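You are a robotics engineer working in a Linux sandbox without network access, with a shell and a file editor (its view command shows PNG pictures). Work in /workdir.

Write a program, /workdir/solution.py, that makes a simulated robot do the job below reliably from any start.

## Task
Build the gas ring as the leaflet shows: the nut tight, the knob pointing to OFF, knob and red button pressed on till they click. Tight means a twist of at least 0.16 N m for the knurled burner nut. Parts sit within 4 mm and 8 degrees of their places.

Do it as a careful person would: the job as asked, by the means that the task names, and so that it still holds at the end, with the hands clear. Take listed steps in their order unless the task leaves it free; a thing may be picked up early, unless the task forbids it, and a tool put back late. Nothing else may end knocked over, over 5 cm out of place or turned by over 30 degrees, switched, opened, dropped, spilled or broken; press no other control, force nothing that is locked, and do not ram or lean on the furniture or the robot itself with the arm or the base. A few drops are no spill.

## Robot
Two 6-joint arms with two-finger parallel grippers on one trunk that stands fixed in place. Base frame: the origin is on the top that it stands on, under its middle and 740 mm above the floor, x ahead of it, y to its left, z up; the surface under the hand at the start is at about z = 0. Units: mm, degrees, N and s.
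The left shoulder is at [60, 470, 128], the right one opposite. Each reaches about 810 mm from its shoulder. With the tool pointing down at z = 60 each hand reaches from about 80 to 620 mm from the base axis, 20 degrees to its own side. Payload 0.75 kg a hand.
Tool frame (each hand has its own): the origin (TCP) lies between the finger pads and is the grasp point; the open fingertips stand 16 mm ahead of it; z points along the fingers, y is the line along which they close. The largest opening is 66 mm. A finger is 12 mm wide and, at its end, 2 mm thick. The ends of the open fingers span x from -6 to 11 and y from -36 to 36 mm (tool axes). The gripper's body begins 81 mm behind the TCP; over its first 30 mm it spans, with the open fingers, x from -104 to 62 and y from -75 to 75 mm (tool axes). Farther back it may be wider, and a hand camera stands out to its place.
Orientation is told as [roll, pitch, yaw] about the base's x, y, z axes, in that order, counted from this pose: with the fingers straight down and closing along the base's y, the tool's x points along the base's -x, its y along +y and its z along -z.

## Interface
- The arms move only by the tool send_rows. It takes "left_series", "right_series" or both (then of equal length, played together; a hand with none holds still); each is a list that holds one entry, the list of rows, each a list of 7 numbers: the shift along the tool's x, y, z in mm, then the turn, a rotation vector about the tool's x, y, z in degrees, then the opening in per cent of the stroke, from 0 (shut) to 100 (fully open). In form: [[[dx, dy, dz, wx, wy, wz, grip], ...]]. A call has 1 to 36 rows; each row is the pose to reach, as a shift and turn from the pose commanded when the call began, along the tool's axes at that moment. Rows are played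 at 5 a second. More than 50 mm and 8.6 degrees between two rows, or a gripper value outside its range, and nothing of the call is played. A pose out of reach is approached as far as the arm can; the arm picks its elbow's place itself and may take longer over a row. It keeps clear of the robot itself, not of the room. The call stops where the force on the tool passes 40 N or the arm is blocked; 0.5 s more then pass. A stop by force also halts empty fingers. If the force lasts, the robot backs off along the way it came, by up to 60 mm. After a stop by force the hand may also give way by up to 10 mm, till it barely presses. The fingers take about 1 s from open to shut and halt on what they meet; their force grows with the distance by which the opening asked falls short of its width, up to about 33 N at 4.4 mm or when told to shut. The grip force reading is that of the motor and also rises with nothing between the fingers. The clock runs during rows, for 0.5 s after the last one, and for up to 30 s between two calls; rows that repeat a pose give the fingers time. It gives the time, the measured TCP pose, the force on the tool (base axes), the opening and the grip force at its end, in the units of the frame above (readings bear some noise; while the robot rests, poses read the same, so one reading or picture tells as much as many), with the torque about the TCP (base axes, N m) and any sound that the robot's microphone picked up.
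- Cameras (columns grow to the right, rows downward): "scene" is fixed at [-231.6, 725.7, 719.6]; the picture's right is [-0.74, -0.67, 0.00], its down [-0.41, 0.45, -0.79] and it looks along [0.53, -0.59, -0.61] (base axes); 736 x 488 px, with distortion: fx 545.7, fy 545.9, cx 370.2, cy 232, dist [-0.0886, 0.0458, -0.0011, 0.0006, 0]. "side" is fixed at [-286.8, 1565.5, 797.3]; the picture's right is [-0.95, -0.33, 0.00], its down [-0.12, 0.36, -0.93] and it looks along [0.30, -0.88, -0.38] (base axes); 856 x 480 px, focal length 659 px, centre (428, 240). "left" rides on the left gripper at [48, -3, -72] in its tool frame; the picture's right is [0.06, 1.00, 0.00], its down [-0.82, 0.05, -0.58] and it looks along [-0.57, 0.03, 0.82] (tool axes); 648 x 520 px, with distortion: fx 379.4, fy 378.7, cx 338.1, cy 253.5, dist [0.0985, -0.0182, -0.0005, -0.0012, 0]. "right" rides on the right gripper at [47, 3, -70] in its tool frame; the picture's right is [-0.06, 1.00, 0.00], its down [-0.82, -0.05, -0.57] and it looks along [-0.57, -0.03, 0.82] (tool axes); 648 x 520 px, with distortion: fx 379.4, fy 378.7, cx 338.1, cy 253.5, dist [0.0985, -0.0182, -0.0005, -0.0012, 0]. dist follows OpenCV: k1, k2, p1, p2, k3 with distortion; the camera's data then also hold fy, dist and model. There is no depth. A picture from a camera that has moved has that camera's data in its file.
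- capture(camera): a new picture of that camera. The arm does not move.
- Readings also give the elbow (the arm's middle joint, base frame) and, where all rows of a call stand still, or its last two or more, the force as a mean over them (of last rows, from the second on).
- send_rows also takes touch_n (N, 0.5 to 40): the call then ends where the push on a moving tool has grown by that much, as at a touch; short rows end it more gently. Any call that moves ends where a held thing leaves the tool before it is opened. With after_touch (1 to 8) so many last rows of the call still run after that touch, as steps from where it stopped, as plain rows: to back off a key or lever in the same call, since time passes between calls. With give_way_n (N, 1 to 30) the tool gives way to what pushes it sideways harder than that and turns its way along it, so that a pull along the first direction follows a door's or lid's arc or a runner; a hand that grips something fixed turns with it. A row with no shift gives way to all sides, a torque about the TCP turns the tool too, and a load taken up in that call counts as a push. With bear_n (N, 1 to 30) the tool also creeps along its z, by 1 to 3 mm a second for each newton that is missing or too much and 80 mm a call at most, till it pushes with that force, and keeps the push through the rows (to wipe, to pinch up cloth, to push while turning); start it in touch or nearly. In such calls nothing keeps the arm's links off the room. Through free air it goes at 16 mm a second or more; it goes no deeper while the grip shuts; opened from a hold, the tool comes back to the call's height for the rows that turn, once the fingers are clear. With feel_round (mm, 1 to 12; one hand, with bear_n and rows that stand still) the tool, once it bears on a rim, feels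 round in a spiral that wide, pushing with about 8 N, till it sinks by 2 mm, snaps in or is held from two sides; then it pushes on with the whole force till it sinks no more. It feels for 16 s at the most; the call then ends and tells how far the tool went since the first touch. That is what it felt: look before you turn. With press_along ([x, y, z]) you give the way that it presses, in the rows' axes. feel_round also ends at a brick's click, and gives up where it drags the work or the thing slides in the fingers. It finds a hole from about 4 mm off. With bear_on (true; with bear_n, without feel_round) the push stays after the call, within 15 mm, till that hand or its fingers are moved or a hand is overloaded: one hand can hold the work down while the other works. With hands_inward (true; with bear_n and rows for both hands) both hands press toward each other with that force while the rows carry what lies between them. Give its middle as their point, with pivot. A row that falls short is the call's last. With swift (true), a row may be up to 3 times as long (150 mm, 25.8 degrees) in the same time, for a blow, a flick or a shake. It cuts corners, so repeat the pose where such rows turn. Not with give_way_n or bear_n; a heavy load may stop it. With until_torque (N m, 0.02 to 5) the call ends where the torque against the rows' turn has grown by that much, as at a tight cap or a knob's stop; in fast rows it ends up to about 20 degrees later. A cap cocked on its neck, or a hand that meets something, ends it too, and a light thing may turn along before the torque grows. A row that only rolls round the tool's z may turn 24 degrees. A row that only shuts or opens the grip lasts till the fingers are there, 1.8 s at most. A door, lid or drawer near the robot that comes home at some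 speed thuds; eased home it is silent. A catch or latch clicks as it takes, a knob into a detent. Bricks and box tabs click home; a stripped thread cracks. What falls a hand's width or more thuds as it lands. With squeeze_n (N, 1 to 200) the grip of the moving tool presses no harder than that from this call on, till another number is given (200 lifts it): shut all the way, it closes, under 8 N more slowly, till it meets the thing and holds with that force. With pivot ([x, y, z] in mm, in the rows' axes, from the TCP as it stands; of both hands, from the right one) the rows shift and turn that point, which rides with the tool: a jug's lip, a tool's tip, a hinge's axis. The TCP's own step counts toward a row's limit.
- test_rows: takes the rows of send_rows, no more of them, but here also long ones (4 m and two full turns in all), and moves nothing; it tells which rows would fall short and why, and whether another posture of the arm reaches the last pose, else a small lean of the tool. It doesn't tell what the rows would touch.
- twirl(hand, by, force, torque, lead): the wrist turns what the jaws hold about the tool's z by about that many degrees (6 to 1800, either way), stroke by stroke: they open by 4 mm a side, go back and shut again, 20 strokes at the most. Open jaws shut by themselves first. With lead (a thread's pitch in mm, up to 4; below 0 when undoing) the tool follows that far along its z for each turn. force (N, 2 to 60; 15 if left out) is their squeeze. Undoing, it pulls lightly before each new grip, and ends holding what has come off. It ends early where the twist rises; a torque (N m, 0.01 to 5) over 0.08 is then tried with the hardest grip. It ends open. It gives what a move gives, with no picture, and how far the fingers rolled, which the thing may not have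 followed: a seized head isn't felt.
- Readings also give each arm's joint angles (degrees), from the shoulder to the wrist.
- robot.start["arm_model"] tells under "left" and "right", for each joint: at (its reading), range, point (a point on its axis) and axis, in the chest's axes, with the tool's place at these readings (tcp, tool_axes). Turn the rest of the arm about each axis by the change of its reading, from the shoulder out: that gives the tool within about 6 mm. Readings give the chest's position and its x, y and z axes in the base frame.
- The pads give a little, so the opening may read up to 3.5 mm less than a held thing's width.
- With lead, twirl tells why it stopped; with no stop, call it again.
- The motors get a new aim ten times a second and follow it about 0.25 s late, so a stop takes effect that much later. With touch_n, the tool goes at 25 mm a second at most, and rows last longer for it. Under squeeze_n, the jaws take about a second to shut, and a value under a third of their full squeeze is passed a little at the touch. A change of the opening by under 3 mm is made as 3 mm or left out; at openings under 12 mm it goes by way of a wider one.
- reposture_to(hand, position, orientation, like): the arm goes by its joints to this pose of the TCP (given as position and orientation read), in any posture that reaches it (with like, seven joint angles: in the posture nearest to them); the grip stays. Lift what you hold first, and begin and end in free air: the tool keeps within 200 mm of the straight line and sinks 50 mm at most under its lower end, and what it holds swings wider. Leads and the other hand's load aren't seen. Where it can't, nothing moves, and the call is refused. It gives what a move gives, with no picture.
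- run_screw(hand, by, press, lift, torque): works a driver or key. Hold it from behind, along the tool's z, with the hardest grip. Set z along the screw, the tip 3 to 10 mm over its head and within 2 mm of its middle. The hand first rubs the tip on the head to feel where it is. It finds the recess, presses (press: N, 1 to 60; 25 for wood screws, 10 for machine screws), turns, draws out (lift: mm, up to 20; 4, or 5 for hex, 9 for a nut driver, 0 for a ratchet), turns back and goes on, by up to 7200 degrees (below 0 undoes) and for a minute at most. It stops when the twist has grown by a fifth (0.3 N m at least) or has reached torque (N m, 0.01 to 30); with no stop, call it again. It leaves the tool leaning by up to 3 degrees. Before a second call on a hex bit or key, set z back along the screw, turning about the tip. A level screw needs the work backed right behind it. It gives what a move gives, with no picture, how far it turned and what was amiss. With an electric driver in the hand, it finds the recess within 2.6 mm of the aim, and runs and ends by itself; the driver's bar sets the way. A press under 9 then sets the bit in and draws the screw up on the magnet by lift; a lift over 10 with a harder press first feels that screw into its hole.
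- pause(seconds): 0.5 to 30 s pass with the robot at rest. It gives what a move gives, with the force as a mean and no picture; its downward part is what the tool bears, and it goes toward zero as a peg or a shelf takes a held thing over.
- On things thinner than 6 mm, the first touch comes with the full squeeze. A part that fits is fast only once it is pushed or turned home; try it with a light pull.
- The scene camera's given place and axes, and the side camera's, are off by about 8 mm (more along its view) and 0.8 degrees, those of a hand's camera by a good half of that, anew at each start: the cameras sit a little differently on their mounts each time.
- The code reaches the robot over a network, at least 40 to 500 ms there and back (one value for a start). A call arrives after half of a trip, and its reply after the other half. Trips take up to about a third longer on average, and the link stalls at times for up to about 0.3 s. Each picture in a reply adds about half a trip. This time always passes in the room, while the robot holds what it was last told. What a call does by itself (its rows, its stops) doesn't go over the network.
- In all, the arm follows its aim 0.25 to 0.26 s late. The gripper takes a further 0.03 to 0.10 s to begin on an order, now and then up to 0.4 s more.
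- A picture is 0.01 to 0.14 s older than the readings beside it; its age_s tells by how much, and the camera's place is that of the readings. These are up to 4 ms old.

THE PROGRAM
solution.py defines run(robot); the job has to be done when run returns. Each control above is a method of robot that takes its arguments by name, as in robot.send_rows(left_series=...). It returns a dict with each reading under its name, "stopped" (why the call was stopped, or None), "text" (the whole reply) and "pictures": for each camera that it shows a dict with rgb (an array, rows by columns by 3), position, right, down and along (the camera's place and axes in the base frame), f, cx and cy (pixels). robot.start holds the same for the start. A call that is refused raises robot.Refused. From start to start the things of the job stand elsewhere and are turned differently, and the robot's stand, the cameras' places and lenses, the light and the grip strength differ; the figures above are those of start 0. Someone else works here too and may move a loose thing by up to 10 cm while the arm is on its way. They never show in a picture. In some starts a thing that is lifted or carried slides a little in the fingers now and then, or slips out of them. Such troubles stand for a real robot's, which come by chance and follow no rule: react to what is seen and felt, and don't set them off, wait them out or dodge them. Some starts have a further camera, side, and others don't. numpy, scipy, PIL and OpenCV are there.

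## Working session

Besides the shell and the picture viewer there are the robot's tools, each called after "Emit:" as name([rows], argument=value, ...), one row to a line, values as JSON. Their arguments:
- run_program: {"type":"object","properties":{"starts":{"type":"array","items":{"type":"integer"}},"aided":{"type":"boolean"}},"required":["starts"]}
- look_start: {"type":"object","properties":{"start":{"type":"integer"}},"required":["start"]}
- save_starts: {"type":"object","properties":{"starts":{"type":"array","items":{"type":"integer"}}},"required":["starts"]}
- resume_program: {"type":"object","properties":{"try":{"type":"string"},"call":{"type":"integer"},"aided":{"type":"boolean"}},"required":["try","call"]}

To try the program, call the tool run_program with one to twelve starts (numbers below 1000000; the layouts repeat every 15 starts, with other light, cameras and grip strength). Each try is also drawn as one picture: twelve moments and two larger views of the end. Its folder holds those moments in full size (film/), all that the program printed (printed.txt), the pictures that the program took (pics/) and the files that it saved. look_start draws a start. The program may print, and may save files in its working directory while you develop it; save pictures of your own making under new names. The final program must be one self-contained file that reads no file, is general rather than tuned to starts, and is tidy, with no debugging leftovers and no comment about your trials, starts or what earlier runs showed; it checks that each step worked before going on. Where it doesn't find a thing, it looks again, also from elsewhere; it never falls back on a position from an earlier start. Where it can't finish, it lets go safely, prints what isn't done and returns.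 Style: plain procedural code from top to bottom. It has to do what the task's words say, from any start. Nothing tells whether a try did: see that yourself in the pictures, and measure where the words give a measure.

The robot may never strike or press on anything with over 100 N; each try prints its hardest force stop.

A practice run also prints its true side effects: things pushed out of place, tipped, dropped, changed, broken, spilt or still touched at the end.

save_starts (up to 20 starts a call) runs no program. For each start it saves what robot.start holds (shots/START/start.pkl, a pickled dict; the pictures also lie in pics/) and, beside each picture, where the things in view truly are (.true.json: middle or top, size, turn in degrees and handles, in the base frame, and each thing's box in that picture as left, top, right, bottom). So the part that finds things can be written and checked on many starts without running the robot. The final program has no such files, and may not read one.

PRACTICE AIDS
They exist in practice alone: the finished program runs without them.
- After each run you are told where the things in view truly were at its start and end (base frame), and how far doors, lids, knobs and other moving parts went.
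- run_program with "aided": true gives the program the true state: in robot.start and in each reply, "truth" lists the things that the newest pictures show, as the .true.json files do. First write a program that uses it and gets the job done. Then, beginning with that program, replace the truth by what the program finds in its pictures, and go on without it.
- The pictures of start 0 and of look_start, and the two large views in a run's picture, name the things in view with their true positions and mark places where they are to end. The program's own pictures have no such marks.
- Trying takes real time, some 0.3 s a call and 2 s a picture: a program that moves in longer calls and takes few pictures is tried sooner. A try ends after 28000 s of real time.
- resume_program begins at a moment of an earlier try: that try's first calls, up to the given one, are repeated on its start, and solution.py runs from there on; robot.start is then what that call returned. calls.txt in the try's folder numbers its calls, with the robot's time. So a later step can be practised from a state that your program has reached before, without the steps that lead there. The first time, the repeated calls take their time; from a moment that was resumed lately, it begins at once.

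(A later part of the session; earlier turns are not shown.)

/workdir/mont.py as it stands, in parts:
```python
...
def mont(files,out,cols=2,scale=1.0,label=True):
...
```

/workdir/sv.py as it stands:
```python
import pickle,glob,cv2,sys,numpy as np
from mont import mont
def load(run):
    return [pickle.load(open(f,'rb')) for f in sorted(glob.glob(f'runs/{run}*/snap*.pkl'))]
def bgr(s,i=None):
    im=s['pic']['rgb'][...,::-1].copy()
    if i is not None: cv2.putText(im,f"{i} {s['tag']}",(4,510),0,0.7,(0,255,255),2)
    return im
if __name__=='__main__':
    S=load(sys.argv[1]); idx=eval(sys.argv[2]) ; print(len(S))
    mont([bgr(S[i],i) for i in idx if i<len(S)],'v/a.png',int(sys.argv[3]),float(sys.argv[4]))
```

```bash
cd /workdir; cat ba.py t12.py t11.py mont.py solution.py; ls v; python - <<'E'
import pickle
print(pickle.load(open('v/Ms2.pkl','rb'))[2])
E
```

```text
from mdl import *
from sv import *
from scipy.optimize import least_squares
np.set_printoptions(precision=1,suppress=True,linewidth=200)
def fmask(pic):
    g=cv2.GaussianBlur(pic['rgb'],(0,0),1.5).astype(int);m=np.zeros(g.shape[:2],np.uint8)
    for P in([[-10,240],[60,228],[226,172],[245,220],[150,530],[-10,530]],[[660,235],[455,150],[430,215],[570,530],[660,530]]) if pic['h']=='left' and 0 else ([[-10,225],[205,150],[242,165],[242,225],[150,530],[-10,530]],[[660,205],[480,150],[445,165],[435,215],[560,530],[660,530]]):
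        cv2.fillPoly(m,[np.array(P)],1)
    return m
def prep(s):
    pic=s['pic'];pic['h']=s['h']
    if 'img' not in pic:
        pic['img']=cv2.GaussianBlur(pic['rgb'].astype(np.float32),(0,0),0.6);pic['mask']=fmask(pic)
    return pic
def samples(m,M,pic,step=5,others=()):
    e,t,sil=outline(m,M,pic,step,others);P,D=points(m,e,t);u,n=normals(pic,M,P,D)
    k=pic['mask'][u[:,1].astype(int),u[:,0].astype(int)]==0
    return e[k],t[k],P[k],D[k],u[k],n[k]
def orient_maps(pic,blur=2):
    im=cv2.GaussianBlur(pic['img'],(0,0),1);gx=cv2.Sobel(im,cv2.CV_32F,1,0)/8;gy=cv2.Sobel(im,cv2.CV_32F,0,1)/8
    mag=np.sqrt((gx*gx+gy*gy).sum(2));out=[]
    for a in np.arange(8)*np.pi/8:
        d=np.linalg.norm(gx*np.cos(a)+gy*np.sin(a),axis=2)
        r=((d/(mag+1e-3))**4*mag/(mag+3)*(1-pic['mask'])).astype(np.float32)
        out.append(cv2.GaussianBlur(r,(0,0),blur))
    return np.array(out)
def coarse(m,M,pic,rng=50,rolls=(-4,-2,0,2,4),scales=(0.94,0.97,1,1.03,1.06)):
    O=np.pad(orient_maps(pic),((0,0),(150,150),(150,150)),constant_values=0.05);e,t,P,D,u,n=samples(m,M,pic,8)
    b=np.round(np.arctan2(n[:,1],n[:,0])/(np.pi/8)).astype(int)%8;c=u.mean(0);best=(-1,)
    for ro in rolls:
        for sc in scales:
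            v=(u-c)@rv([0,0,ro])[:2,:2].T*sc+c;acc=0
            for (x,y),k in zip(np.round(v).astype(int)+150,b): acc=acc+O[k,y-rng:y+rng+1:2,x-rng:x+rng+1:2]
            j=np.unravel_index(acc.argmax(),acc.shape)
            if acc[j]>best[0]: best=(acc[j],v+np.array(j[::-1])*2-rng)
    return solve(M,pic,P,None,best[1])
def solve(M,pic,P,n,tgt,M0=None,sr=4,st=8,c=None):
    "twist about the object's centroid"
    M0=M if M0 is None else M0;ctr=P.mean(0)
    X=lambda d:M0@pose(None,ctr)@pose(rv(d[:3]),d[3:])@pose(None,-ctr)
    d0=pose(None,-ctr)@inv(M0)@M@pose(None,ctr);x0=np.r_[Rot.from_matrix(d0[:3,:3]).as_rotvec(degrees=True),d0[:3,3]]
    def f(d):
        r=project(pic,apply(X(d),P))-tgt
        return np.r_[r.ravel()/3 if n is None else (r*n).sum(1),d[:3]/sr,d[3:]/st]
    x=x0;c=c or 3
    for it in range(6):
        r=f(x);J=np.stack([(f(x+0.01*a)-r)/0.01 for a in np.eye(6)],1);w=1/(1+(r/c)**2) if n is not None else np.ones(len(r));w[-6:]=1
        x=x-np.linalg.solve(J.T@(J*w[:,None]),J.T@(w*r))
    return X(x)
def refine(m,M,pic,Ls=(8,6,4,3,3),step=5,sr=4,st=8):
    M0=M
    for L in Ls:
        e,t,P,D,u,n=samples(m,M,pic,step);o,g=snap(pic['img'],u,n,L);k=g>0
        M=solve(M,pic,P[k],n[k],(u+n*o[:,None])[k],M0,sr,st,L/4)
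    return M,((np.abs(o)<1)&k).mean()
def bundle(build,p,free,views,Ms,Ls=(4,3,2),step=4,fixpose=False,floor=4,crease=35,psig=3,vs=None,others=None):
    M0s=Ms
    for L in Ls:
        m=model(build(p),crease);J=[]
        for k in free: J.append((np.concatenate([v for v,f in build({**p,k:p[k]+0.01})])-m['V'])/0.01)
        J=np.array(J);nf=len(free);N=nf+6*len(views);rowsA=[];rowsb=[]
        for i,(pic,M) in enumerate(zip(views,Ms)):
            e,t,P,D,u,n=samples(m,M,pic,step,others[i] if others else ());o,g=snap(pic['img'],u,n,L,floor);k=g>0;e,t,P,u,n,o=e[k],t[k],P[k],u[k],n[k],o[k]
            G=np.stack([((project(pic,apply(M,P+0.01*a))-u)*n).sum(1)/0.01 for a in np.eye(3)],1)
            dP=J[:,m['E'][e,0]]*(1-t[:,None])+J[:,m['E'][e,1]]*t[:,None]
            A=np.zeros((len(e),N));A[:,:nf]=(dP*G).sum(2).T;A[:,nf+6*i:nf+6*i+6]=np.c_[np.cross(P,G)*np.pi/180,G]
            rowsA.append(A);rowsb.append(o)
        A=np.concatenate(rowsA);b=np.concatenate(rowsb);x=np.zeros(N);pr=np.r_[np.full(nf,1/psig**2),np.full(N-nf,1e4 if fixpose else 0.05)]
        xp=np.zeros(N)
        if vs:
            pr[nf:]=np.tile([1/vs[0]**2]*3+[1/vs[1]**2]*3,len(views))
            for i,(M,M0) in enumerate(zip(Ms,M0s)):
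                d=inv(M)@M0;xp[nf+6*i:nf+6*i+6]=np.r_[Rot.from_matrix(d[:3,:3]).as_rotvec(degrees=True),d[:3,3]]
        for it in range(8):
            w=1/(1+((A@x-b)/(L/4))**2);H=A.T@(A*w[:,None])+np.diag(pr);x=np.linalg.solve(H,A.T@(w*b)+pr*xp)
        p={**p,**{k:p[k]+x[j] for j,k in enumerate(free)}}
        Ms=[M@pose(rv(x[nf+6*i:][:3]),x[nf+6*i+3:][:3]) for i,M in enumerate(Ms)]
    sd=np.sqrt(np.diag(np.linalg.inv(H)))[:nf]
    print(' '.join(f'{k}={p[k]:.2f}'+('?' if s>0.3 else '') for k,s in zip(free,sd)),'med',np.median(np.abs(A@x-b)).round(2))
    return p,Ms
from cal import *
import sys
D={r:(load(r),pickle.load(open(f'v/cal{r}.pkl','rb'))[0]) for r in('005','006')}
def placed(fn):
    def b(p):
        T=pose(rv([0,0,p['yaw']])@rv([0,p.get('pit',0),0]),[p['x'],p['y'],p['z']]);return [(apply(T,v),f) for v,f in fn(NS(**p))]
    return b
def ring(p): return [lathe([(p.ri,0),(p.rb,0),(p.rw,p.zf),(p.ro,p.zf),(p.ro,p.h),(p.rt,p.h),(p.rf,p.zb),(p.rj,p.zb),(p.rj,p.hi),(p.ri,p.hi),(p.ri,0)],72)]
def cross(p):
    a=np.radians(np.linspace(-90,90,11));f=np.radians(np.linspace(-90,-180,5));c=p.L-p.w
    arm=np.r_[np.c_[c+p.w*np.cos(a),p.w*np.sin(a)],p.w+p.f+p.f*np.c_[np.cos(f),np.sin(f)]]
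    out=np.concatenate([arm@rv([0,0,k*90])[:2,:2].T for k in range(4)])
    sq=out/np.abs(out).max(1,keepdims=True)*p.q
    s=[loft([(out,0),(out,p.h),(sq,p.h),(sq,0),(out,0)])]
    return s+[lathe([(p.hr+0.5,p.h+0.02),(p.hr,p.h+0.02)],24,Z(k*90)@Z(0,[p.d,0,0])) for k in range(4)][:0]+[lathe([(p.hr,p.h+0.02),(0,p.h+0.02)],24,Z(k*90)@Z(0,[p.d,0,0])) for k in range(4)]
def head(p): return [lathe([(0,0),(p.rs,0),(p.rs,p.z0),(p.r0,p.z0),(p.r,p.z1),(p.r,p.z2),(p.r2,p.z3),(p.r3,p.h),(0,p.h)],32)]
def nut(p): return [lathe([(p.ri,0),(p.r,0),(p.r,p.h),(p.ri,p.h),(p.ri,0)])]
def button(p): return [lathe([(0,0),(p.r0,0),(p.r,p.h),(0,p.h)])]
def knob(p): return [lathe([(0,0),(p.r0,0),(p.r,p.hb),(0,p.hb)]),box(-p.L,p.L,-p.w,p.w,p.hb,p.h),lathe([(1,0),(0,0)],4)[:0] or (np.c_[rect(p.m0,p.m1,-p.mw,p.mw),np.full(4,p.h+0.05)],np.array([[0,1,2,3]]))]
def support(p):
    T=pose(rv([90,0,0]))
    return [prism(np.array([[-p.L,p.h-p.e],[-p.b,p.h-p.k],[p.b,p.h-p.k],[p.b,p.h],[-p.L,p.h]]),-p.w,p.w,T),box(-p.b,p.b,-p.w,p.w,0,p.h-p.k)]
J=dict(ring=(ring,'005',range(17,21),dict(x=342,y=285,z=8,yaw=0,ri=56,rj=58,hi=20,rb=90,rw=96,zf=24,ro=104,h=26,rt=94,rf=88,zb=2),'z yaw zf rw rb'),
 ring2=(ring,'006',range(23,27),dict(x=341,y=284,z=8,yaw=0,ri=56,rj=58,hi=20,rb=90,rw=96,zf=24,ro=104,h=26,rt=94,rf=88,zb=2),'z yaw zf'),
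 cross=(cross,'005',range(39,43),dict(x=232,y=-175,z=8,yaw=0,L=51.5,w=14,f=8,q=9,h=20,d=37,hr=8.5),'h'),
 cross2=(cross,'006',range(55,60),dict(x=161,y=-174,z=8,yaw=-10,L=51.5,w=14,f=8,q=9,h=20,d=37,hr=8.5),'h'),
 headup=(head,'006',range(45,50),dict(x=327,y=-436,z=34,yaw=0,pit=180,rs=7.5,z0=12,r0=12,z1=15,r=15,z2=28,r2=12,z3=32,r3=7,h=34),'yaw pit h r3'),
 head=(head,'005',range(43,47),dict(x=244,y=-259,z=8,yaw=0,rs=7.5,z0=12,r0=12,z1=15,r=15,z2=28,r2=12,z3=32,r3=7,h=34),'yaw h r3 z0 r0'),
 nut=(nut,'005',range(21,25),dict(x=184,y=179,z=8,yaw=0,ri=3,r=14,h=16),'yaw'),
 button=(button,'005',range(25,29),dict(x=189,y=282,z=8,yaw=0,r0=9,r=9,h=19),'yaw'),
 knob=(knob,'005',range(29,33),dict(x=185,y=389,z=8,yaw=186,r0=15,r=14,hb=12,L=14,w=5,h=26,m0=1,m1=12,mw=1.5),''),
 support=(support,'006',range(60,65),dict(x=420,y=-334,z=8,yaw=0,pit=-3,L=76,b=10,h=44,e=9,k=15,w=4.5),'h'))
ims=[]
for nm in sys.argv[1:]:
    fn,run,ids,p,fix=J[nm];S,x=D[run];views=[prep(S[i]) for i in ids];Ms=[inv(cam(x,S[i])) for i in ids];b=placed(fn)
    print(nm,end=' ')
    p,_=bundle(b,p,['x','y']+([] if 'z' in fix.split() else['z']),views,Ms,(10,6),3,True,psig=5)
    p,Ms=bundle(b,p,[k for k in p if k not in fix.split()],views,Ms,(5,4,3,2,2),2,vs=(0.02,0.4),floor=3,psig=2)
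    m=model(b(p))
    for pic,M in list(zip(views,Ms))[-4:]:
        u=project(pic,apply(M,m['V']));c=(u.max(0)+u.min(0))/2;w=min((u.max(0)-u.min(0)).max()*1.1,460);o=c-w/2
        ims.append(draw(crop(pic,*o,w,w,330/w,1.5),m,M,pic,330/w,o,step=w/60))
mont(ims,'v/a.png',4 if len(ims)<17 else 8)
from cal import *
def finger(p,w):
    p=NS(**p);out=[]
    for sg in(1,-1):
        r=lambda x0,x1,t,g=p.g:rect(x0,x1,*sorted((sg*(w/2+g),sg*(w/2+t))))
        tip=r(p.b0,p.a0,p.t0)
        out.append(loft([(r(p.b1,p.a1,p.t1,p.g1),-34),(tip,p.z),(tip.mean(0)+(tip-tip.mean(0))*1e-4,p.z)]))
    return out
p=dict(b0=-1.0,a0=8.7,t0=2,b1=-8,a1=19.5,t1=22,z=16,g=0,g1=1.5)
data=[]
for run in('005','006'):
    S=load(run);x,got=pickle.load(open(f'v/cal{run}.pkl','rb'))
    for h in('left','right'):
        ids=[i for i,s in enumerate(S) if s['h']==h and (s['tag']=='finger' and s['read'][h+'_grip_width']>5 or s['tag'] in('nut','head') and i%2)]
        for i in ids: pic=prep(S[i]);pic['mask']=pic['mask']*0;data.append((run+h,pic,S[i]['read'][h+'_grip_width'],inv(mount(x,S[i]))))
groups=sorted({d[0] for d in data});K=list(p);y=np.r_[list(p.values()),np.zeros(24)];y0=y.copy()
Mg=lambda y,g,M:pose(rv(y[9+6*groups.index(g):][:3]),y[12+6*groups.index(g):][:3])@M
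for L in(12,8,5,3,2):
    obs=[]
    for g,pic,w,M in data:
        m=model(finger(dict(zip(K,y)),w));e,t,sil=outline(m,Mg(y,g,M),pic,4);P,D=points(m,e,t);k=sil&(P[:,2]>-28);e,t,P,D=e[k],t[k],P[k],D[k]
        u,n=normals(pic,Mg(y,g,M),P,D);o,gr=snap(pic['img'],u,n,L,10);k=gr>0;obs.append((m['E'][e[k],:2],t[k,None],(u+n*o[:,None])[k],n[k]))
    def f(y):
        r=[]
        for (g,pic,w,M),(E,t,u,n) in zip(data,obs):
            V=np.concatenate([v for v,_ in finger(dict(zip(K,y)),w)]);r.append(((project(pic,apply(Mg(y,g,M),V[E[:,0]]*(1-t)+V[E[:,1]]*t))-u)*n).sum(1))
        return np.r_[np.concatenate(r)/3,(y-y0)/np.r_[[3]*6,0.3,0.3,1,*[[0.1]*3+[0.3,0.3,0.5]]*4]]
    s=least_squares(f,y,loss='soft_l1',f_scale=L/8,max_nfev=10);y=s.x
print(dict(zip(K,y.round(2).tolist())),np.median(np.abs(s.fun)));print(groups,'\n',y[9:].reshape(4,6))
ims=[]
for g,pic,w,M in [data[0],data[5],data[7],data[-1]]:
    ims.append(draw(crop(pic,100,140,460,200,1.5,1.6),model(finger(dict(zip(K,y)),w)),Mg(y,g,M),pic,1.5,(100,140),step=5))
mont(ims,'v/a.png',2)
import sys,cv2,numpy as np
def mont(files,out,cols=2,scale=1.0,label=True):
    ims=[]
    for f in files:
        im=cv2.imread(f) if isinstance(f,str) else f
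        if scale!=1: im=cv2.resize(im,None,fx=scale,fy=scale,interpolation=cv2.INTER_AREA if scale<1 else cv2.INTER_CUBIC)
        im=im.copy()
        if label and isinstance(f,str): cv2.putText(im,'/'.join(f.split('/')[-3:]).replace('/pics','')[-34:],(4,14),0,0.45,(0,255,255),1)
        ims.append(im)
    h=max(i.shape[0] for i in ims);w=max(i.shape[1] for i in ims)
    rows=(len(ims)+cols-1)//cols
    M=np.zeros((rows*h,cols*w,3),np.uint8)
    for k,i in enumerate(ims): M[k//cols*h:k//cols*h+i.shape[0],k%cols*w:k%cols*w+i.shape[1]]=i
    cv2.imwrite(out,M)
if __name__=='__main__':
    mont(sys.argv[4:],sys.argv[1],int(sys.argv[2]),float(sys.argv[3]))
import sys; sys.path.insert(0,'/workdir')
from dev import *
def run(robot):
    d=D(robot)
    def calib(h,sg):
        for t,dist,daz,el in [([300,20,50],300,-30*sg,28),([300,20,50],260,0,45),([300,20,50],280,50,40),([300,20,50],280,-50,40),([300,20,50],300,0,65),([300,60*sg,50],250,70,25),([300,60*sg,50],250,-70,25),([190,15,50],190,0,35),([230,15,50],240,60,35),([230,15,50],240,-60,35),([300,20,50],200,0,75)]:
            view(d,h,t,dist,daz,el,tag='stand')
    def fingers(h,sg):
        jmove(d,h,[330,sg*330,130],ori(0,10))
        for g in(100,70,40,15,0,100):
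            d.rows(h,[[0,0,0,0,0,0,g]]*4);d.snap(h,'finger');print(g,d.last[h+'_grip_width'])
    jmove(d,'right',[300,-420,260],ori(0))
    h='left';calib(h,1);fingers(h,1)
    for t,tag in (([179,203,16],'nut'),([136,249,9],'button'),([342,285,20],'ring')):
        for daz,el,dist in [(0,20,150),(-30,60,170),(40,60,170),(0,80,230)]:
            view(d,h,t,dist+(80 if tag=='ring' else 0),daz,el,tag=tag,zmin=45)
    d.move(h,[d.cmd[h][0][0],d.cmd[h][0][1],220],d.cmd[h][1])
    for daz,el,dist in [(0,10,150),(0,35,160)]:
        view(d,h,[-4,312,13],dist,daz,el,tag='knob',zmin=45)
    d.move(h,[d.cmd[h][0][0],d.cmd[h][0][1],220],d.cmd[h][1])
    jmove(d,'left',[300,420,260],ori(0))
    h='right';calib(h,-1);fingers(h,-1)
    for t,tag,zm in (([327,-436,17],'headup',55),([468,-319,17],'head',65),([161,-174,18],'cross',55),([388,-334,30],'support',60)):
        for daz,el,dist in [(0,15,160),(30,45,155),(-30,60,170),(50,70,200),(20,82,240)]:
            view(d,h,t,dist,daz,el,tag=tag,zmin=zm)
    d.save()
Ms.pkl
Ms2.pkl
a.png
b.png
cal005.pkl
cal006.pkl
{'r0': np.float64(107.93421080581166), 'r1': np.float64(138.42203866669453), 'w': np.float64(9.715717066314305), 'h0': np.float64(112.80704821446047), 'h1': np.float64(133.75223195891598), 'hw': np.float64(4.949648929417682), 'pz': np.float64(53.10691580152455), 'pw': np.float64(8.519977407249689), 'sz': np.float64(69.96674818643957), 'sr': np.float64(2.901801801901204), 'bx0': np.float64(-162.4590009554302), 'bx1': np.float64(-114.6837525459546), 'by0': np.float64(-76.64473853711549), 'by1': np.float64(36.82531245878272), 'bz': np.float64(33.15383167531844), 'kx': np.float64(-142.04429740554326), 'ky': np.float64(-0.07688013655550983), 'kz': np.float64(46.09009663115738), 'lx': np.float64(-142.07077966972713), 'ly': np.float64(-53.56934408996807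), 'lz': np.float64(46.267824879234674), 'kr': np.float64(2.8351870248693434), 'lr': np.float64(2.779225420959747), 'hr': np.float64(8.135705175917913), 'hz': np.float64(37.10698412807312), 'Ro': np.float64(108.0), 'Ri': np.float64(98.15302653088787), 'Rz': np.float64(72.10821468776795), 'Rb': np.float64(56.29586988350289), 'hubr': np.float64(22.057838625024555), 'hubz': np.float64(30.228377072728833), 'spw': np.float64(6.6271998092369895), 'spz': np.float64(18.45468268272845), 'spb': np.float64(9.173550783468546), 'lg0': np.float64(104.73277330564581), 'lgw': np.float64(9.56407913366012), 'lg1': np.float64(137.51460174700867), 'tz': np.float64(19.84010591179837), 'tr': np.float64(10.127205226180163), 'sb': np.float64(58.56528596256712), 'iy': np.float64(69.91254434389884), 'ir': np.float64(5.280096904124313), 'ix': np.float64(-138.068024167937), 'iz': np.float64(18.0287518440737), 'top': np.float64(80.0)}
```

View /workdir/start0/pics/000_scene.png

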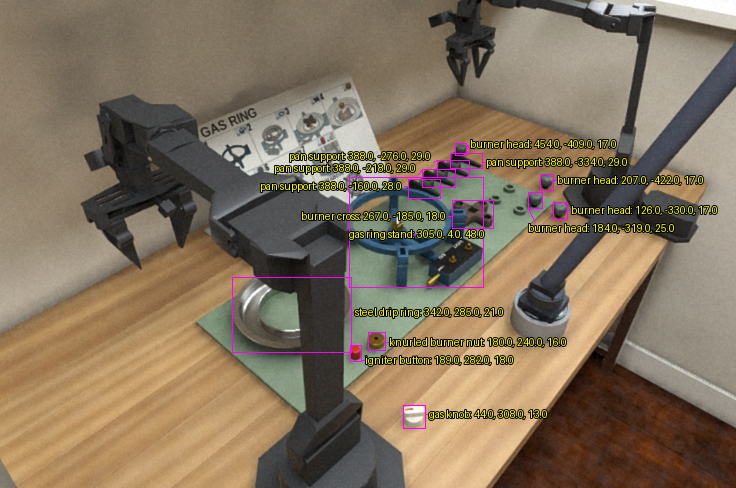

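```bash
cd /workdir; cat shots/0/pics/*scene*.true.json | head -c 5000; ls shots/0 shots/0/pics
```

```text
{"time_s": 0.0, "things": [{"name": "gas ring stand", "centre": [305.0, 4.0, 48.0], "size": [216.0, 271.0, 80.0], "yaw": -91.0, "tilt": 0, "foot_top_z": [8.0, 88.0], "box": [349, 177, 483, 287]}, {"name": "steel drip ring", "centre": [342.0, 285.0, 21.0], "size": [211.0, 206.0, 26.0], "yaw": -90.0, "tilt": 0, "foot_top_z": [8.0, 34.0], "box": [232, 277, 351, 352]}, {"name": "burner cross", "centre": [267.0, -185.0, 18.0], "size": [103.0, 103.0, 20.0], "yaw": 178.0, "tilt": 0, "foot_top_z": [8.0, 28.0], "box": [452, 200, 493, 228]}, {"name": "burner head", "centre": [184.0, -319.0, 25.0], "size": [31.0, 30.0, 34.0], "yaw": 142.0, "tilt": 0, "foot_top_z": [8.0, 42.0], "box": [528, 192, 542, 208]}, {"name": "burner head", "centre": [207.0, -422.0, 17.0], "size": [31.0, 30.0, 34.0], "yaw": -15.0, "tilt": 0, "foot_top_z": [0.0, 34.0], "box": [540, 174, 553, 190]}, {"name": "burner head", "centre": [126.0, -330.0, 17.0], "size": [31.0, 30.0, 34.0], "yaw": 145.0, "tilt": 0, "foot_top_z": [0.0, 34.0], "box": [553, 202, 567, 219]}, {"name": "burner head", "centre": [454.0, -409.0, 17.0], "size": [31.0, 30.0, 34.0], "yaw": -158.0, "tilt": 0, "foot_top_z": [0.0, 34.0], "box": [455, 143, 466, 155]}, {"name": "pan support", "centre": [388.0, -160.0, 28.0], "size": [86.0, 9.0, 44.0], "yaw": 0.0, "tilt": 3, "foot_top_z": [4.0, 53.0], "box": [408, 179, 440, 198]}, {"name": "pan support", "centre": [388.0, -218.0, 29.0], "size": [86.0, 9.0, 44.0], "yaw": 0.0, "tilt": 3, "foot_top_z": [4.0, 53.0], "box": [422, 169, 455, 187]}, {"name": "pan support", "centre": [388.0, -276.0, 29.0], "size": [86.0, 9.0, 44.0], "yaw": 0.0, "tilt": 3, "foot_top_z": [4.0, 53.0], "box": [437, 160, 469,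 177]}, {"name": "pan support", "centre": [388.0, -334.0, 29.0], "size": [86.0, 9.0, 44.0], "yaw": 0.0, "tilt": 3, "foot_top_z": [4.0, 53.0], "box": [450, 153, 482, 168]}, {"name": "knurled burner nut", "centre": [180.0, 240.0, 16.0], "size": [29.0, 29.0, 16.0], "yaw": 83.0, "tilt": 0, "foot_top_z": [8.0, 24.0], "box": [368, 332, 385, 350]}, {"name": "gas knob", "centre": [44.0, 308.0, 13.0], "size": [31.0, 31.0, 26.0], "yaw": -43.0, "tilt": 0, "foot_top_z": [0.0, 26.0], "box": [403, 405, 425, 428]}, {"name": "igniter button", "centre": [189.0, 282.0, 18.0], "size": [19.0, 19.0, 19.0], "yaw": -90.0, "tilt": 0, "foot_top_z": [8.0, 27.0], "box": [350, 345, 361, 361]}]}shots/0:
pics
start.pkl

shots/0/pics:
000_left.json
000_left.png
000_left.true.json
000_right.json
000_right.png
000_right.true.json
000_scene.json
000_scene.png
000_scene.true.json
000_side.json
000_side.png
000_side.true.json
```

```bash
cd /workdir; export OMP_NUM_THREADS=1; python - <<'E'
from sv import *
S=load('006');print([(i,s['tag']) for i,s in enumerate(S)])
mont([bgr(S[i],i) for i in (0,7,23,27,45,50,55,60,62)],'v/a.png',3,0.8)
import pickle,json,glob
for k in range(15):
    T={}
    for f in glob.glob(f'shots/{k}/pics/*.true.json'):
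        for t in json.load(open(f))['things']: T[(t['name'],tuple(t['centre']))]=t
    st=pickle.load(open(f'shots/{k}/start.pkl','rb'))
    print(k,'; '.join(f"{t['name'].split()[-1]} {int(t['centre'][0])},{int(t['centre'][1])}"+(f" t{t['tilt']}" if t['tilt'] else '')+(f" y{int(t['yaw'])}" if t['name'].split()[-1] in('stand','cross','knob') else '') for _,t in sorted(T.items()) if 'support' not in t['name']),np.round(st['left_position']),np.round(st['right_position']))
E
```

```text
[(0, 'stand'), (1, 'stand'), (2, 'stand'), (3, 'stand'), (4, 'stand'), (5, 'stand'), (6, 'stand'), (7, 'stand'), (8, 'stand'), (9, 'stand'), (10, 'finger'), (11, 'finger'), (12, 'finger'), (13, 'finger'), (14, 'finger'), (15, 'finger'), (16, 'nut'), (17, 'nut'), (18, 'nut'), (19, 'nut'), (20, 'button'), (21, 'button'), (22, 'button'), (23, 'ring'), (24, 'ring'), (25, 'ring'), (26, 'ring'), (27, 'knob'), (28, 'knob'), (29, 'stand'), (30, 'stand'), (31, 'stand'), (32, 'stand'), (33, 'stand'), (34, 'stand'), (35, 'stand'), (36, 'stand'), (37, 'stand'), (38, 'stand'), (39, 'finger'), (40, 'finger'), (41, 'finger'), (42, 'finger'), (43, 'finger'), (44, 'finger'), (45, 'headup'), (46, 'headup'), (47, 'headup'), (48, 'headup'), (49, 'headup'), (50, 'head'), (51, 'head'), (52, 'head'), (53, 'head'), (54, 'head'), (55, 'cross'), (56, 'cross'), (57, 'cross'), (58, 'cross'), (59, 'cross'), (60, 'support'), (61, 'support'), (62, 'support'), (63, 'support'), (64, 'support')]
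0 cross 267,-185 y178; head 126,-330; head 184,-319; head 207,-422; head 454,-409; knob 44,308 y-43; stand 305,4 y-91; button 189,282; nut 180,240; ring 342,285 [396. 469. 242.] [ 429. -368.  246.]
1 cross 232,-175 y-90; head 158,-303; head 231,-401; head 308,-341; head 515,-264 t180; knob 274,459 y-147; leaflet 581,36; stand 318,31 y-87; board 307,20; button 215,239; nut 159,226; ring 342,285 [347.  74. 244.] [ 313. -166.  245.]
2 cross 177,-168 y68; head 147,-286; head 191,-400; head 262,-275; head 446,-403; knob 81,304 y-20; leaflet 577,26; stand 302,20 y-90; board 307,20; button 189,282; nut 172,189; ring 342,285 [289.  24. 243.] [ 301. -363.  285.]
3 cross 243,-192 y114; head 111,-298; head 196,-422; head 242,-300; head 295,-416; knob 47,295 y-145; leaflet 580,20; stand 302,20 y-90; board 307,20; button 146,171; nut 228,198; ring 309,362 [289.  26. 244.] [ 292. -299.  324.]
4 cross 232,-175 y-90; head 115,-328; head 164,-270; head 288,-424; head 298,-290; knob 11,305 y-125; leaflet 573,20; stand 302,20 y-90; board 307,20; button 165,170; nut 163,280; ring 341,375 [290.  14. 243.] [ 342. -311.  280.]
5 cross 348,-425 t5 y166; head 115,-323; head 134,-157 t90; head 236,-190; head 238,-262; knob 206,458 y-159; leaflet 570,-8; stand 302,20 y-90; board 307,20; button 299,151; nut 197,268; ring 342,285 [350.  59. 244.] [ 299. -190.  272.]
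6 cross 232,-175 y-90; head 91,-258; head 181,-432 t90; head 286,-280; head 319,-401; knob 174,326 y-145; leaflet 580,20; stand 302,20 y-90; board 307,20; button 97,147; nut 151,249 t36; ring 342,285 [396. 469. 302.] [ 270. -229.  307.]
7 cross 161,-174 y-100; head 147,-280; head 163,-333; head 327,-436 t180; head 468,-319; knob -4,312 y31; stand 304,41 y-96; button 136,249 t90; nut 179,203; ring 342,285 [300. 470. 325.] [ 279. -312.  340.]
8 cross 161,-197 y48; head 126,-313; head 203,-360; head 285,-212; head 291,-379; knob 147,295 t22 y-126; leaflet 574,51; stand 302,20 y-90; board 307,20; button 197,266; nut 148,237 t35; ring 342,285 [285.  56. 272.] [ 367. -258.  245.]
9 cross 232,-175 y-90; head 93,-345; head 147,-245; head 244,-259; head 458,-399; knob 185,389 y96; leaflet 580,20; stand 302,20 y-90; board 307,20; button 189,282; nut 184,179; ring 342,285 [351.  51. 243.] [ 280. -218.  313.]
10 cross 149,-166 t8 y14; head 177,-372; head 228,-369; head 303,-418; head 456,-422; knob 190,450 y163; leaflet 580,105; stand 290,46 y-95; board 307,20; button 216,263; nut 189,210; ring 342,285 [290.  20. 245.] [ 346. -234.  246.]
11 cross 272,-194 y90; head 110,-307; head 176,-155; head 243,-368; head 372,-419; knob 91,302 y141; stand 302,20 y-90; board 307,20; button 185,151; nut 172,201; ring 342,285 [396. 470. 277.] [ 332. -302.  282.]
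12 cross 259,-188 y81; head 108,-285; head 198,-399; head 355,-413; head 410,-373; knob 196,379 y-33; leaflet 580,20; stand 294,55 y-91; board 307,20; button 166,291; nut 239,226; ring 343,377 [290.  11. 244.] [ 311. -281.  328.]
13 cross 191,-177 y145; head 146,-292; head 228,-401; head 297,-185; head 459,-405; knob 188,397 y-6; leaflet 575,-6; stand 253,36 y-93; board 307,20; button 191,263; nut 187,219; ring 342,285 [348.  71. 244.] [ 353. -226.  246.]
14 cross 269,-174 y91; head 106,-318; head 198,-298; head 347,-438 t180; head 464,-401; knob 56,304 y15; leaflet 580,16; stand 302,20 y-90; board 307,20; button 205,292; nut 201,237; ring 342,285 [290.  18. 243.] [ 308. -283.  327.]
```

View /workdir/v/a.png

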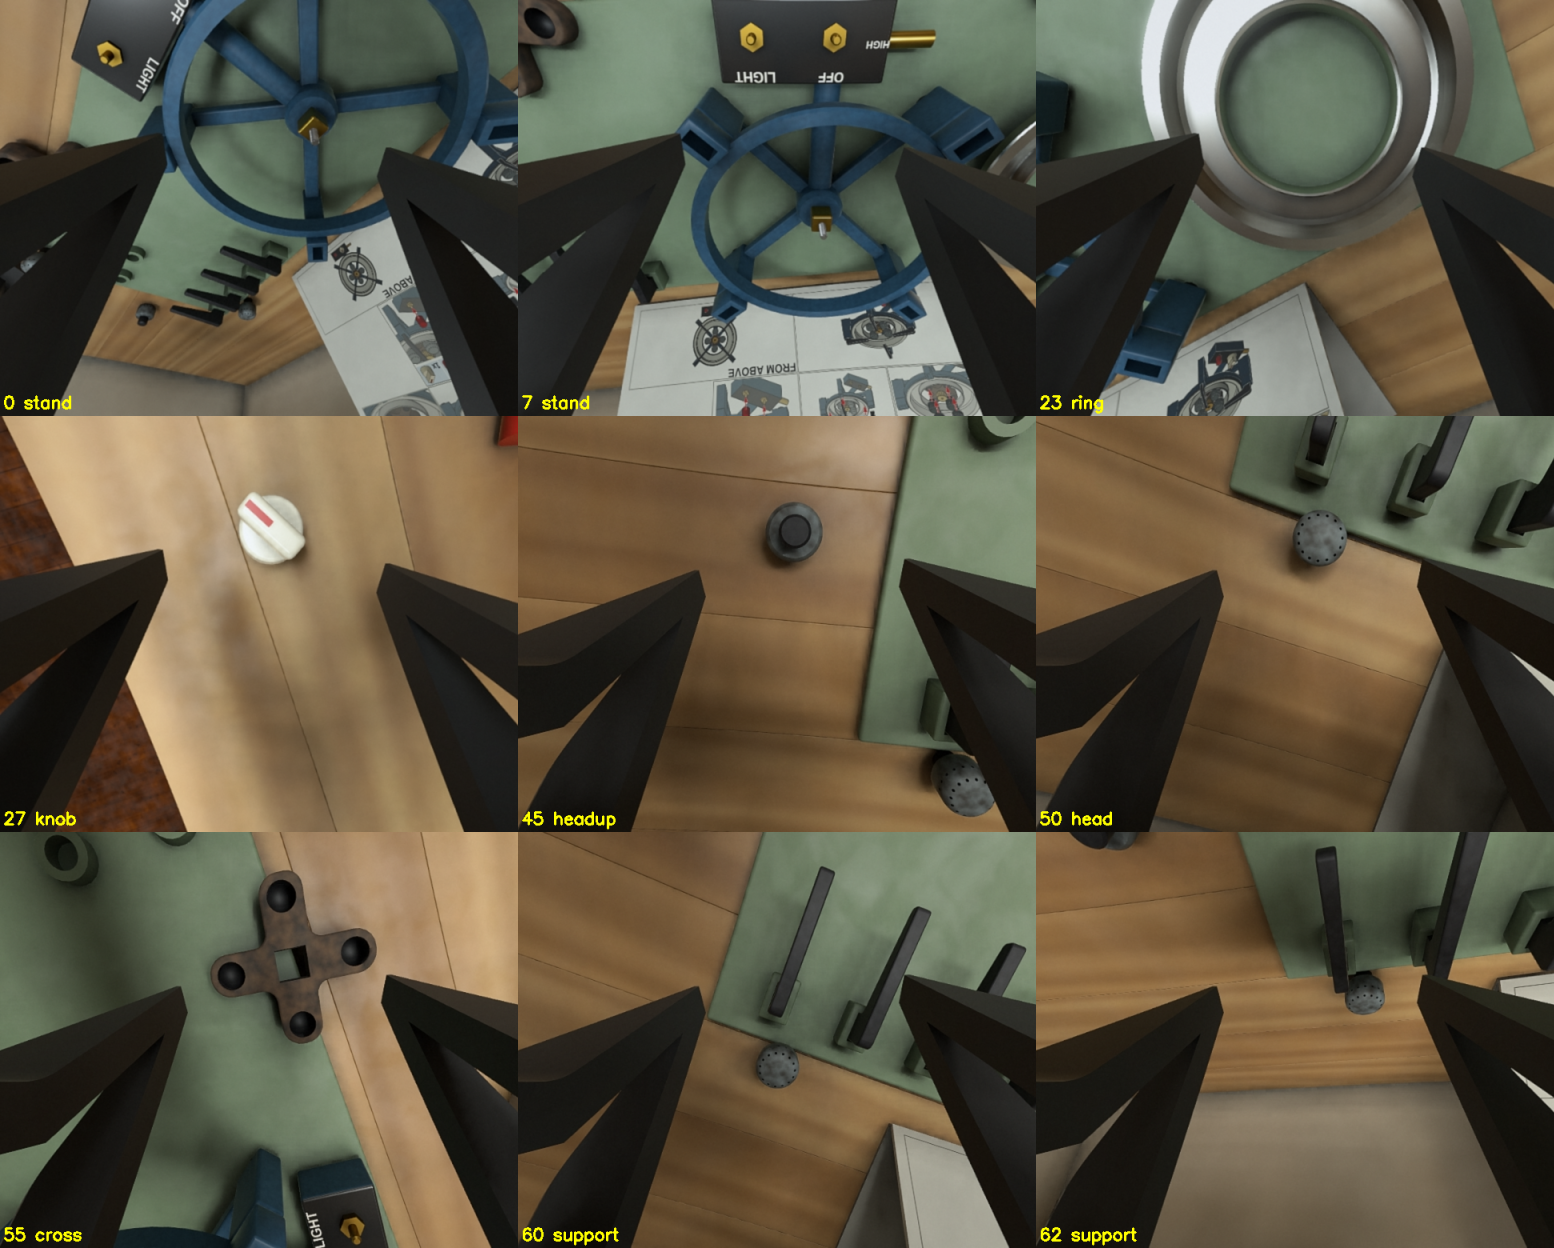

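```bash
cd /workdir; export OMP_NUM_THREADS=1; cat > t13.py <<'E'
from sv import *
import pickle
np.set_printoptions(precision=2,suppress=True,linewidth=200)
def feats(rgb):
    L=np.log(cv2.GaussianBlur(rgb.astype(np.float32),(0,0),1.5)+4)
    return np.stack([L[...,0]-L[...,2],L[...,1]-(L[...,0]+L[...,2])/2,L.mean(2)],-1)
def ref(F):
    F=F[::3,::3].reshape(-1,3);F=F[F[:,2]>3.6]
    g=F[:,1];k=g>np.percentile(g,97)-0.05
    return np.median(F[k],0),k.mean()
S=load('006')
for i in (0,1,2,3,7,16,23,25,29,30,35,50,55,60,63): print(i,S[i]['h'],*ref(feats(S[i]['pic']['rgb'])))
import glob
R=[];ims=[]
for f in sorted(glob.glob('shots/*/start.pkl')):
    st=pickle.load(open(f,'rb'))
    for h in('left','right'):
        F=feats(st['pictures'][h]['rgb']);r,n=ref(F);R.append(np.r_[r,n])
R=np.array(R);print(np.percentile(R,[0,5,25,50,75,95,100],axis=0))
for ids in([0,1,2,3,7],[16,17,20,21,27],[23,24,25,26],[45,46,50,51,55,56,60]):
    H=np.zeros((300,600));r=ref(feats(S[0 if ids[0]<29 else 30]['pic']['rgb']))[0]
    for i in ids:
        F=(feats(S[i]['pic']['rgb'])-r).reshape(-1,3);F=F[F[:,2]>-1.3]
        H+=np.histogram2d(-F[:,1],F[:,0],bins=(300,600),range=((-.2,.8),(-1.5,1.5)))[0]
    ims.append(cv2.applyColorMap((np.log1p(H)*28).clip(0,255).astype(np.uint8),cv2.COLORMAP_TURBO))
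mont(ims,'v/a.png',2)
E
python t13.py
```

```text
0 left [0.01 0.17 4.49] 0.34144266757400477
1 left [0.01 0.17 4.47] 0.3749520588542938
2 left [0.01 0.17 4.65] 0.3380135762772419
3 left [0.01 0.17 4.53] 0.21867944843874823
7 left [0.01 0.17 4.67] 0.40797536171441406
16 left [1.   0.33 4.81] 0.036010658545869816
23 left [0.01 0.16 4.65] 0.323983024531622
25 left [0.02 0.18 4.59] 0.23003359155412353
29 right [0.09 0.17 4.52] 0.30918848704450674
30 right [0.08 0.16 4.8 ] 0.30666847292308735
35 right [0.1  0.17 4.61] 0.36738669765534215
50 right [0.08 0.15 4.62] 0.20105602413769458
55 right [0.11 0.17 4.53] 0.5183108846013833
60 right [0.09 0.16 4.75] 0.3147704658144163
63 right [0.09 0.16 4.92] 0.29056267806267805
[[-0.06  0.13  4.07  0.05]
 [-0.03  0.14  4.48  0.07]
 [ 0.02  0.15  4.64  0.17]
 [ 0.08  0.16  4.69  0.27]
 [ 0.12  0.17  4.8   0.34]
 [ 0.19  0.18  4.96  0.38]
 [ 0.22  0.2   5.06  0.43]]
```

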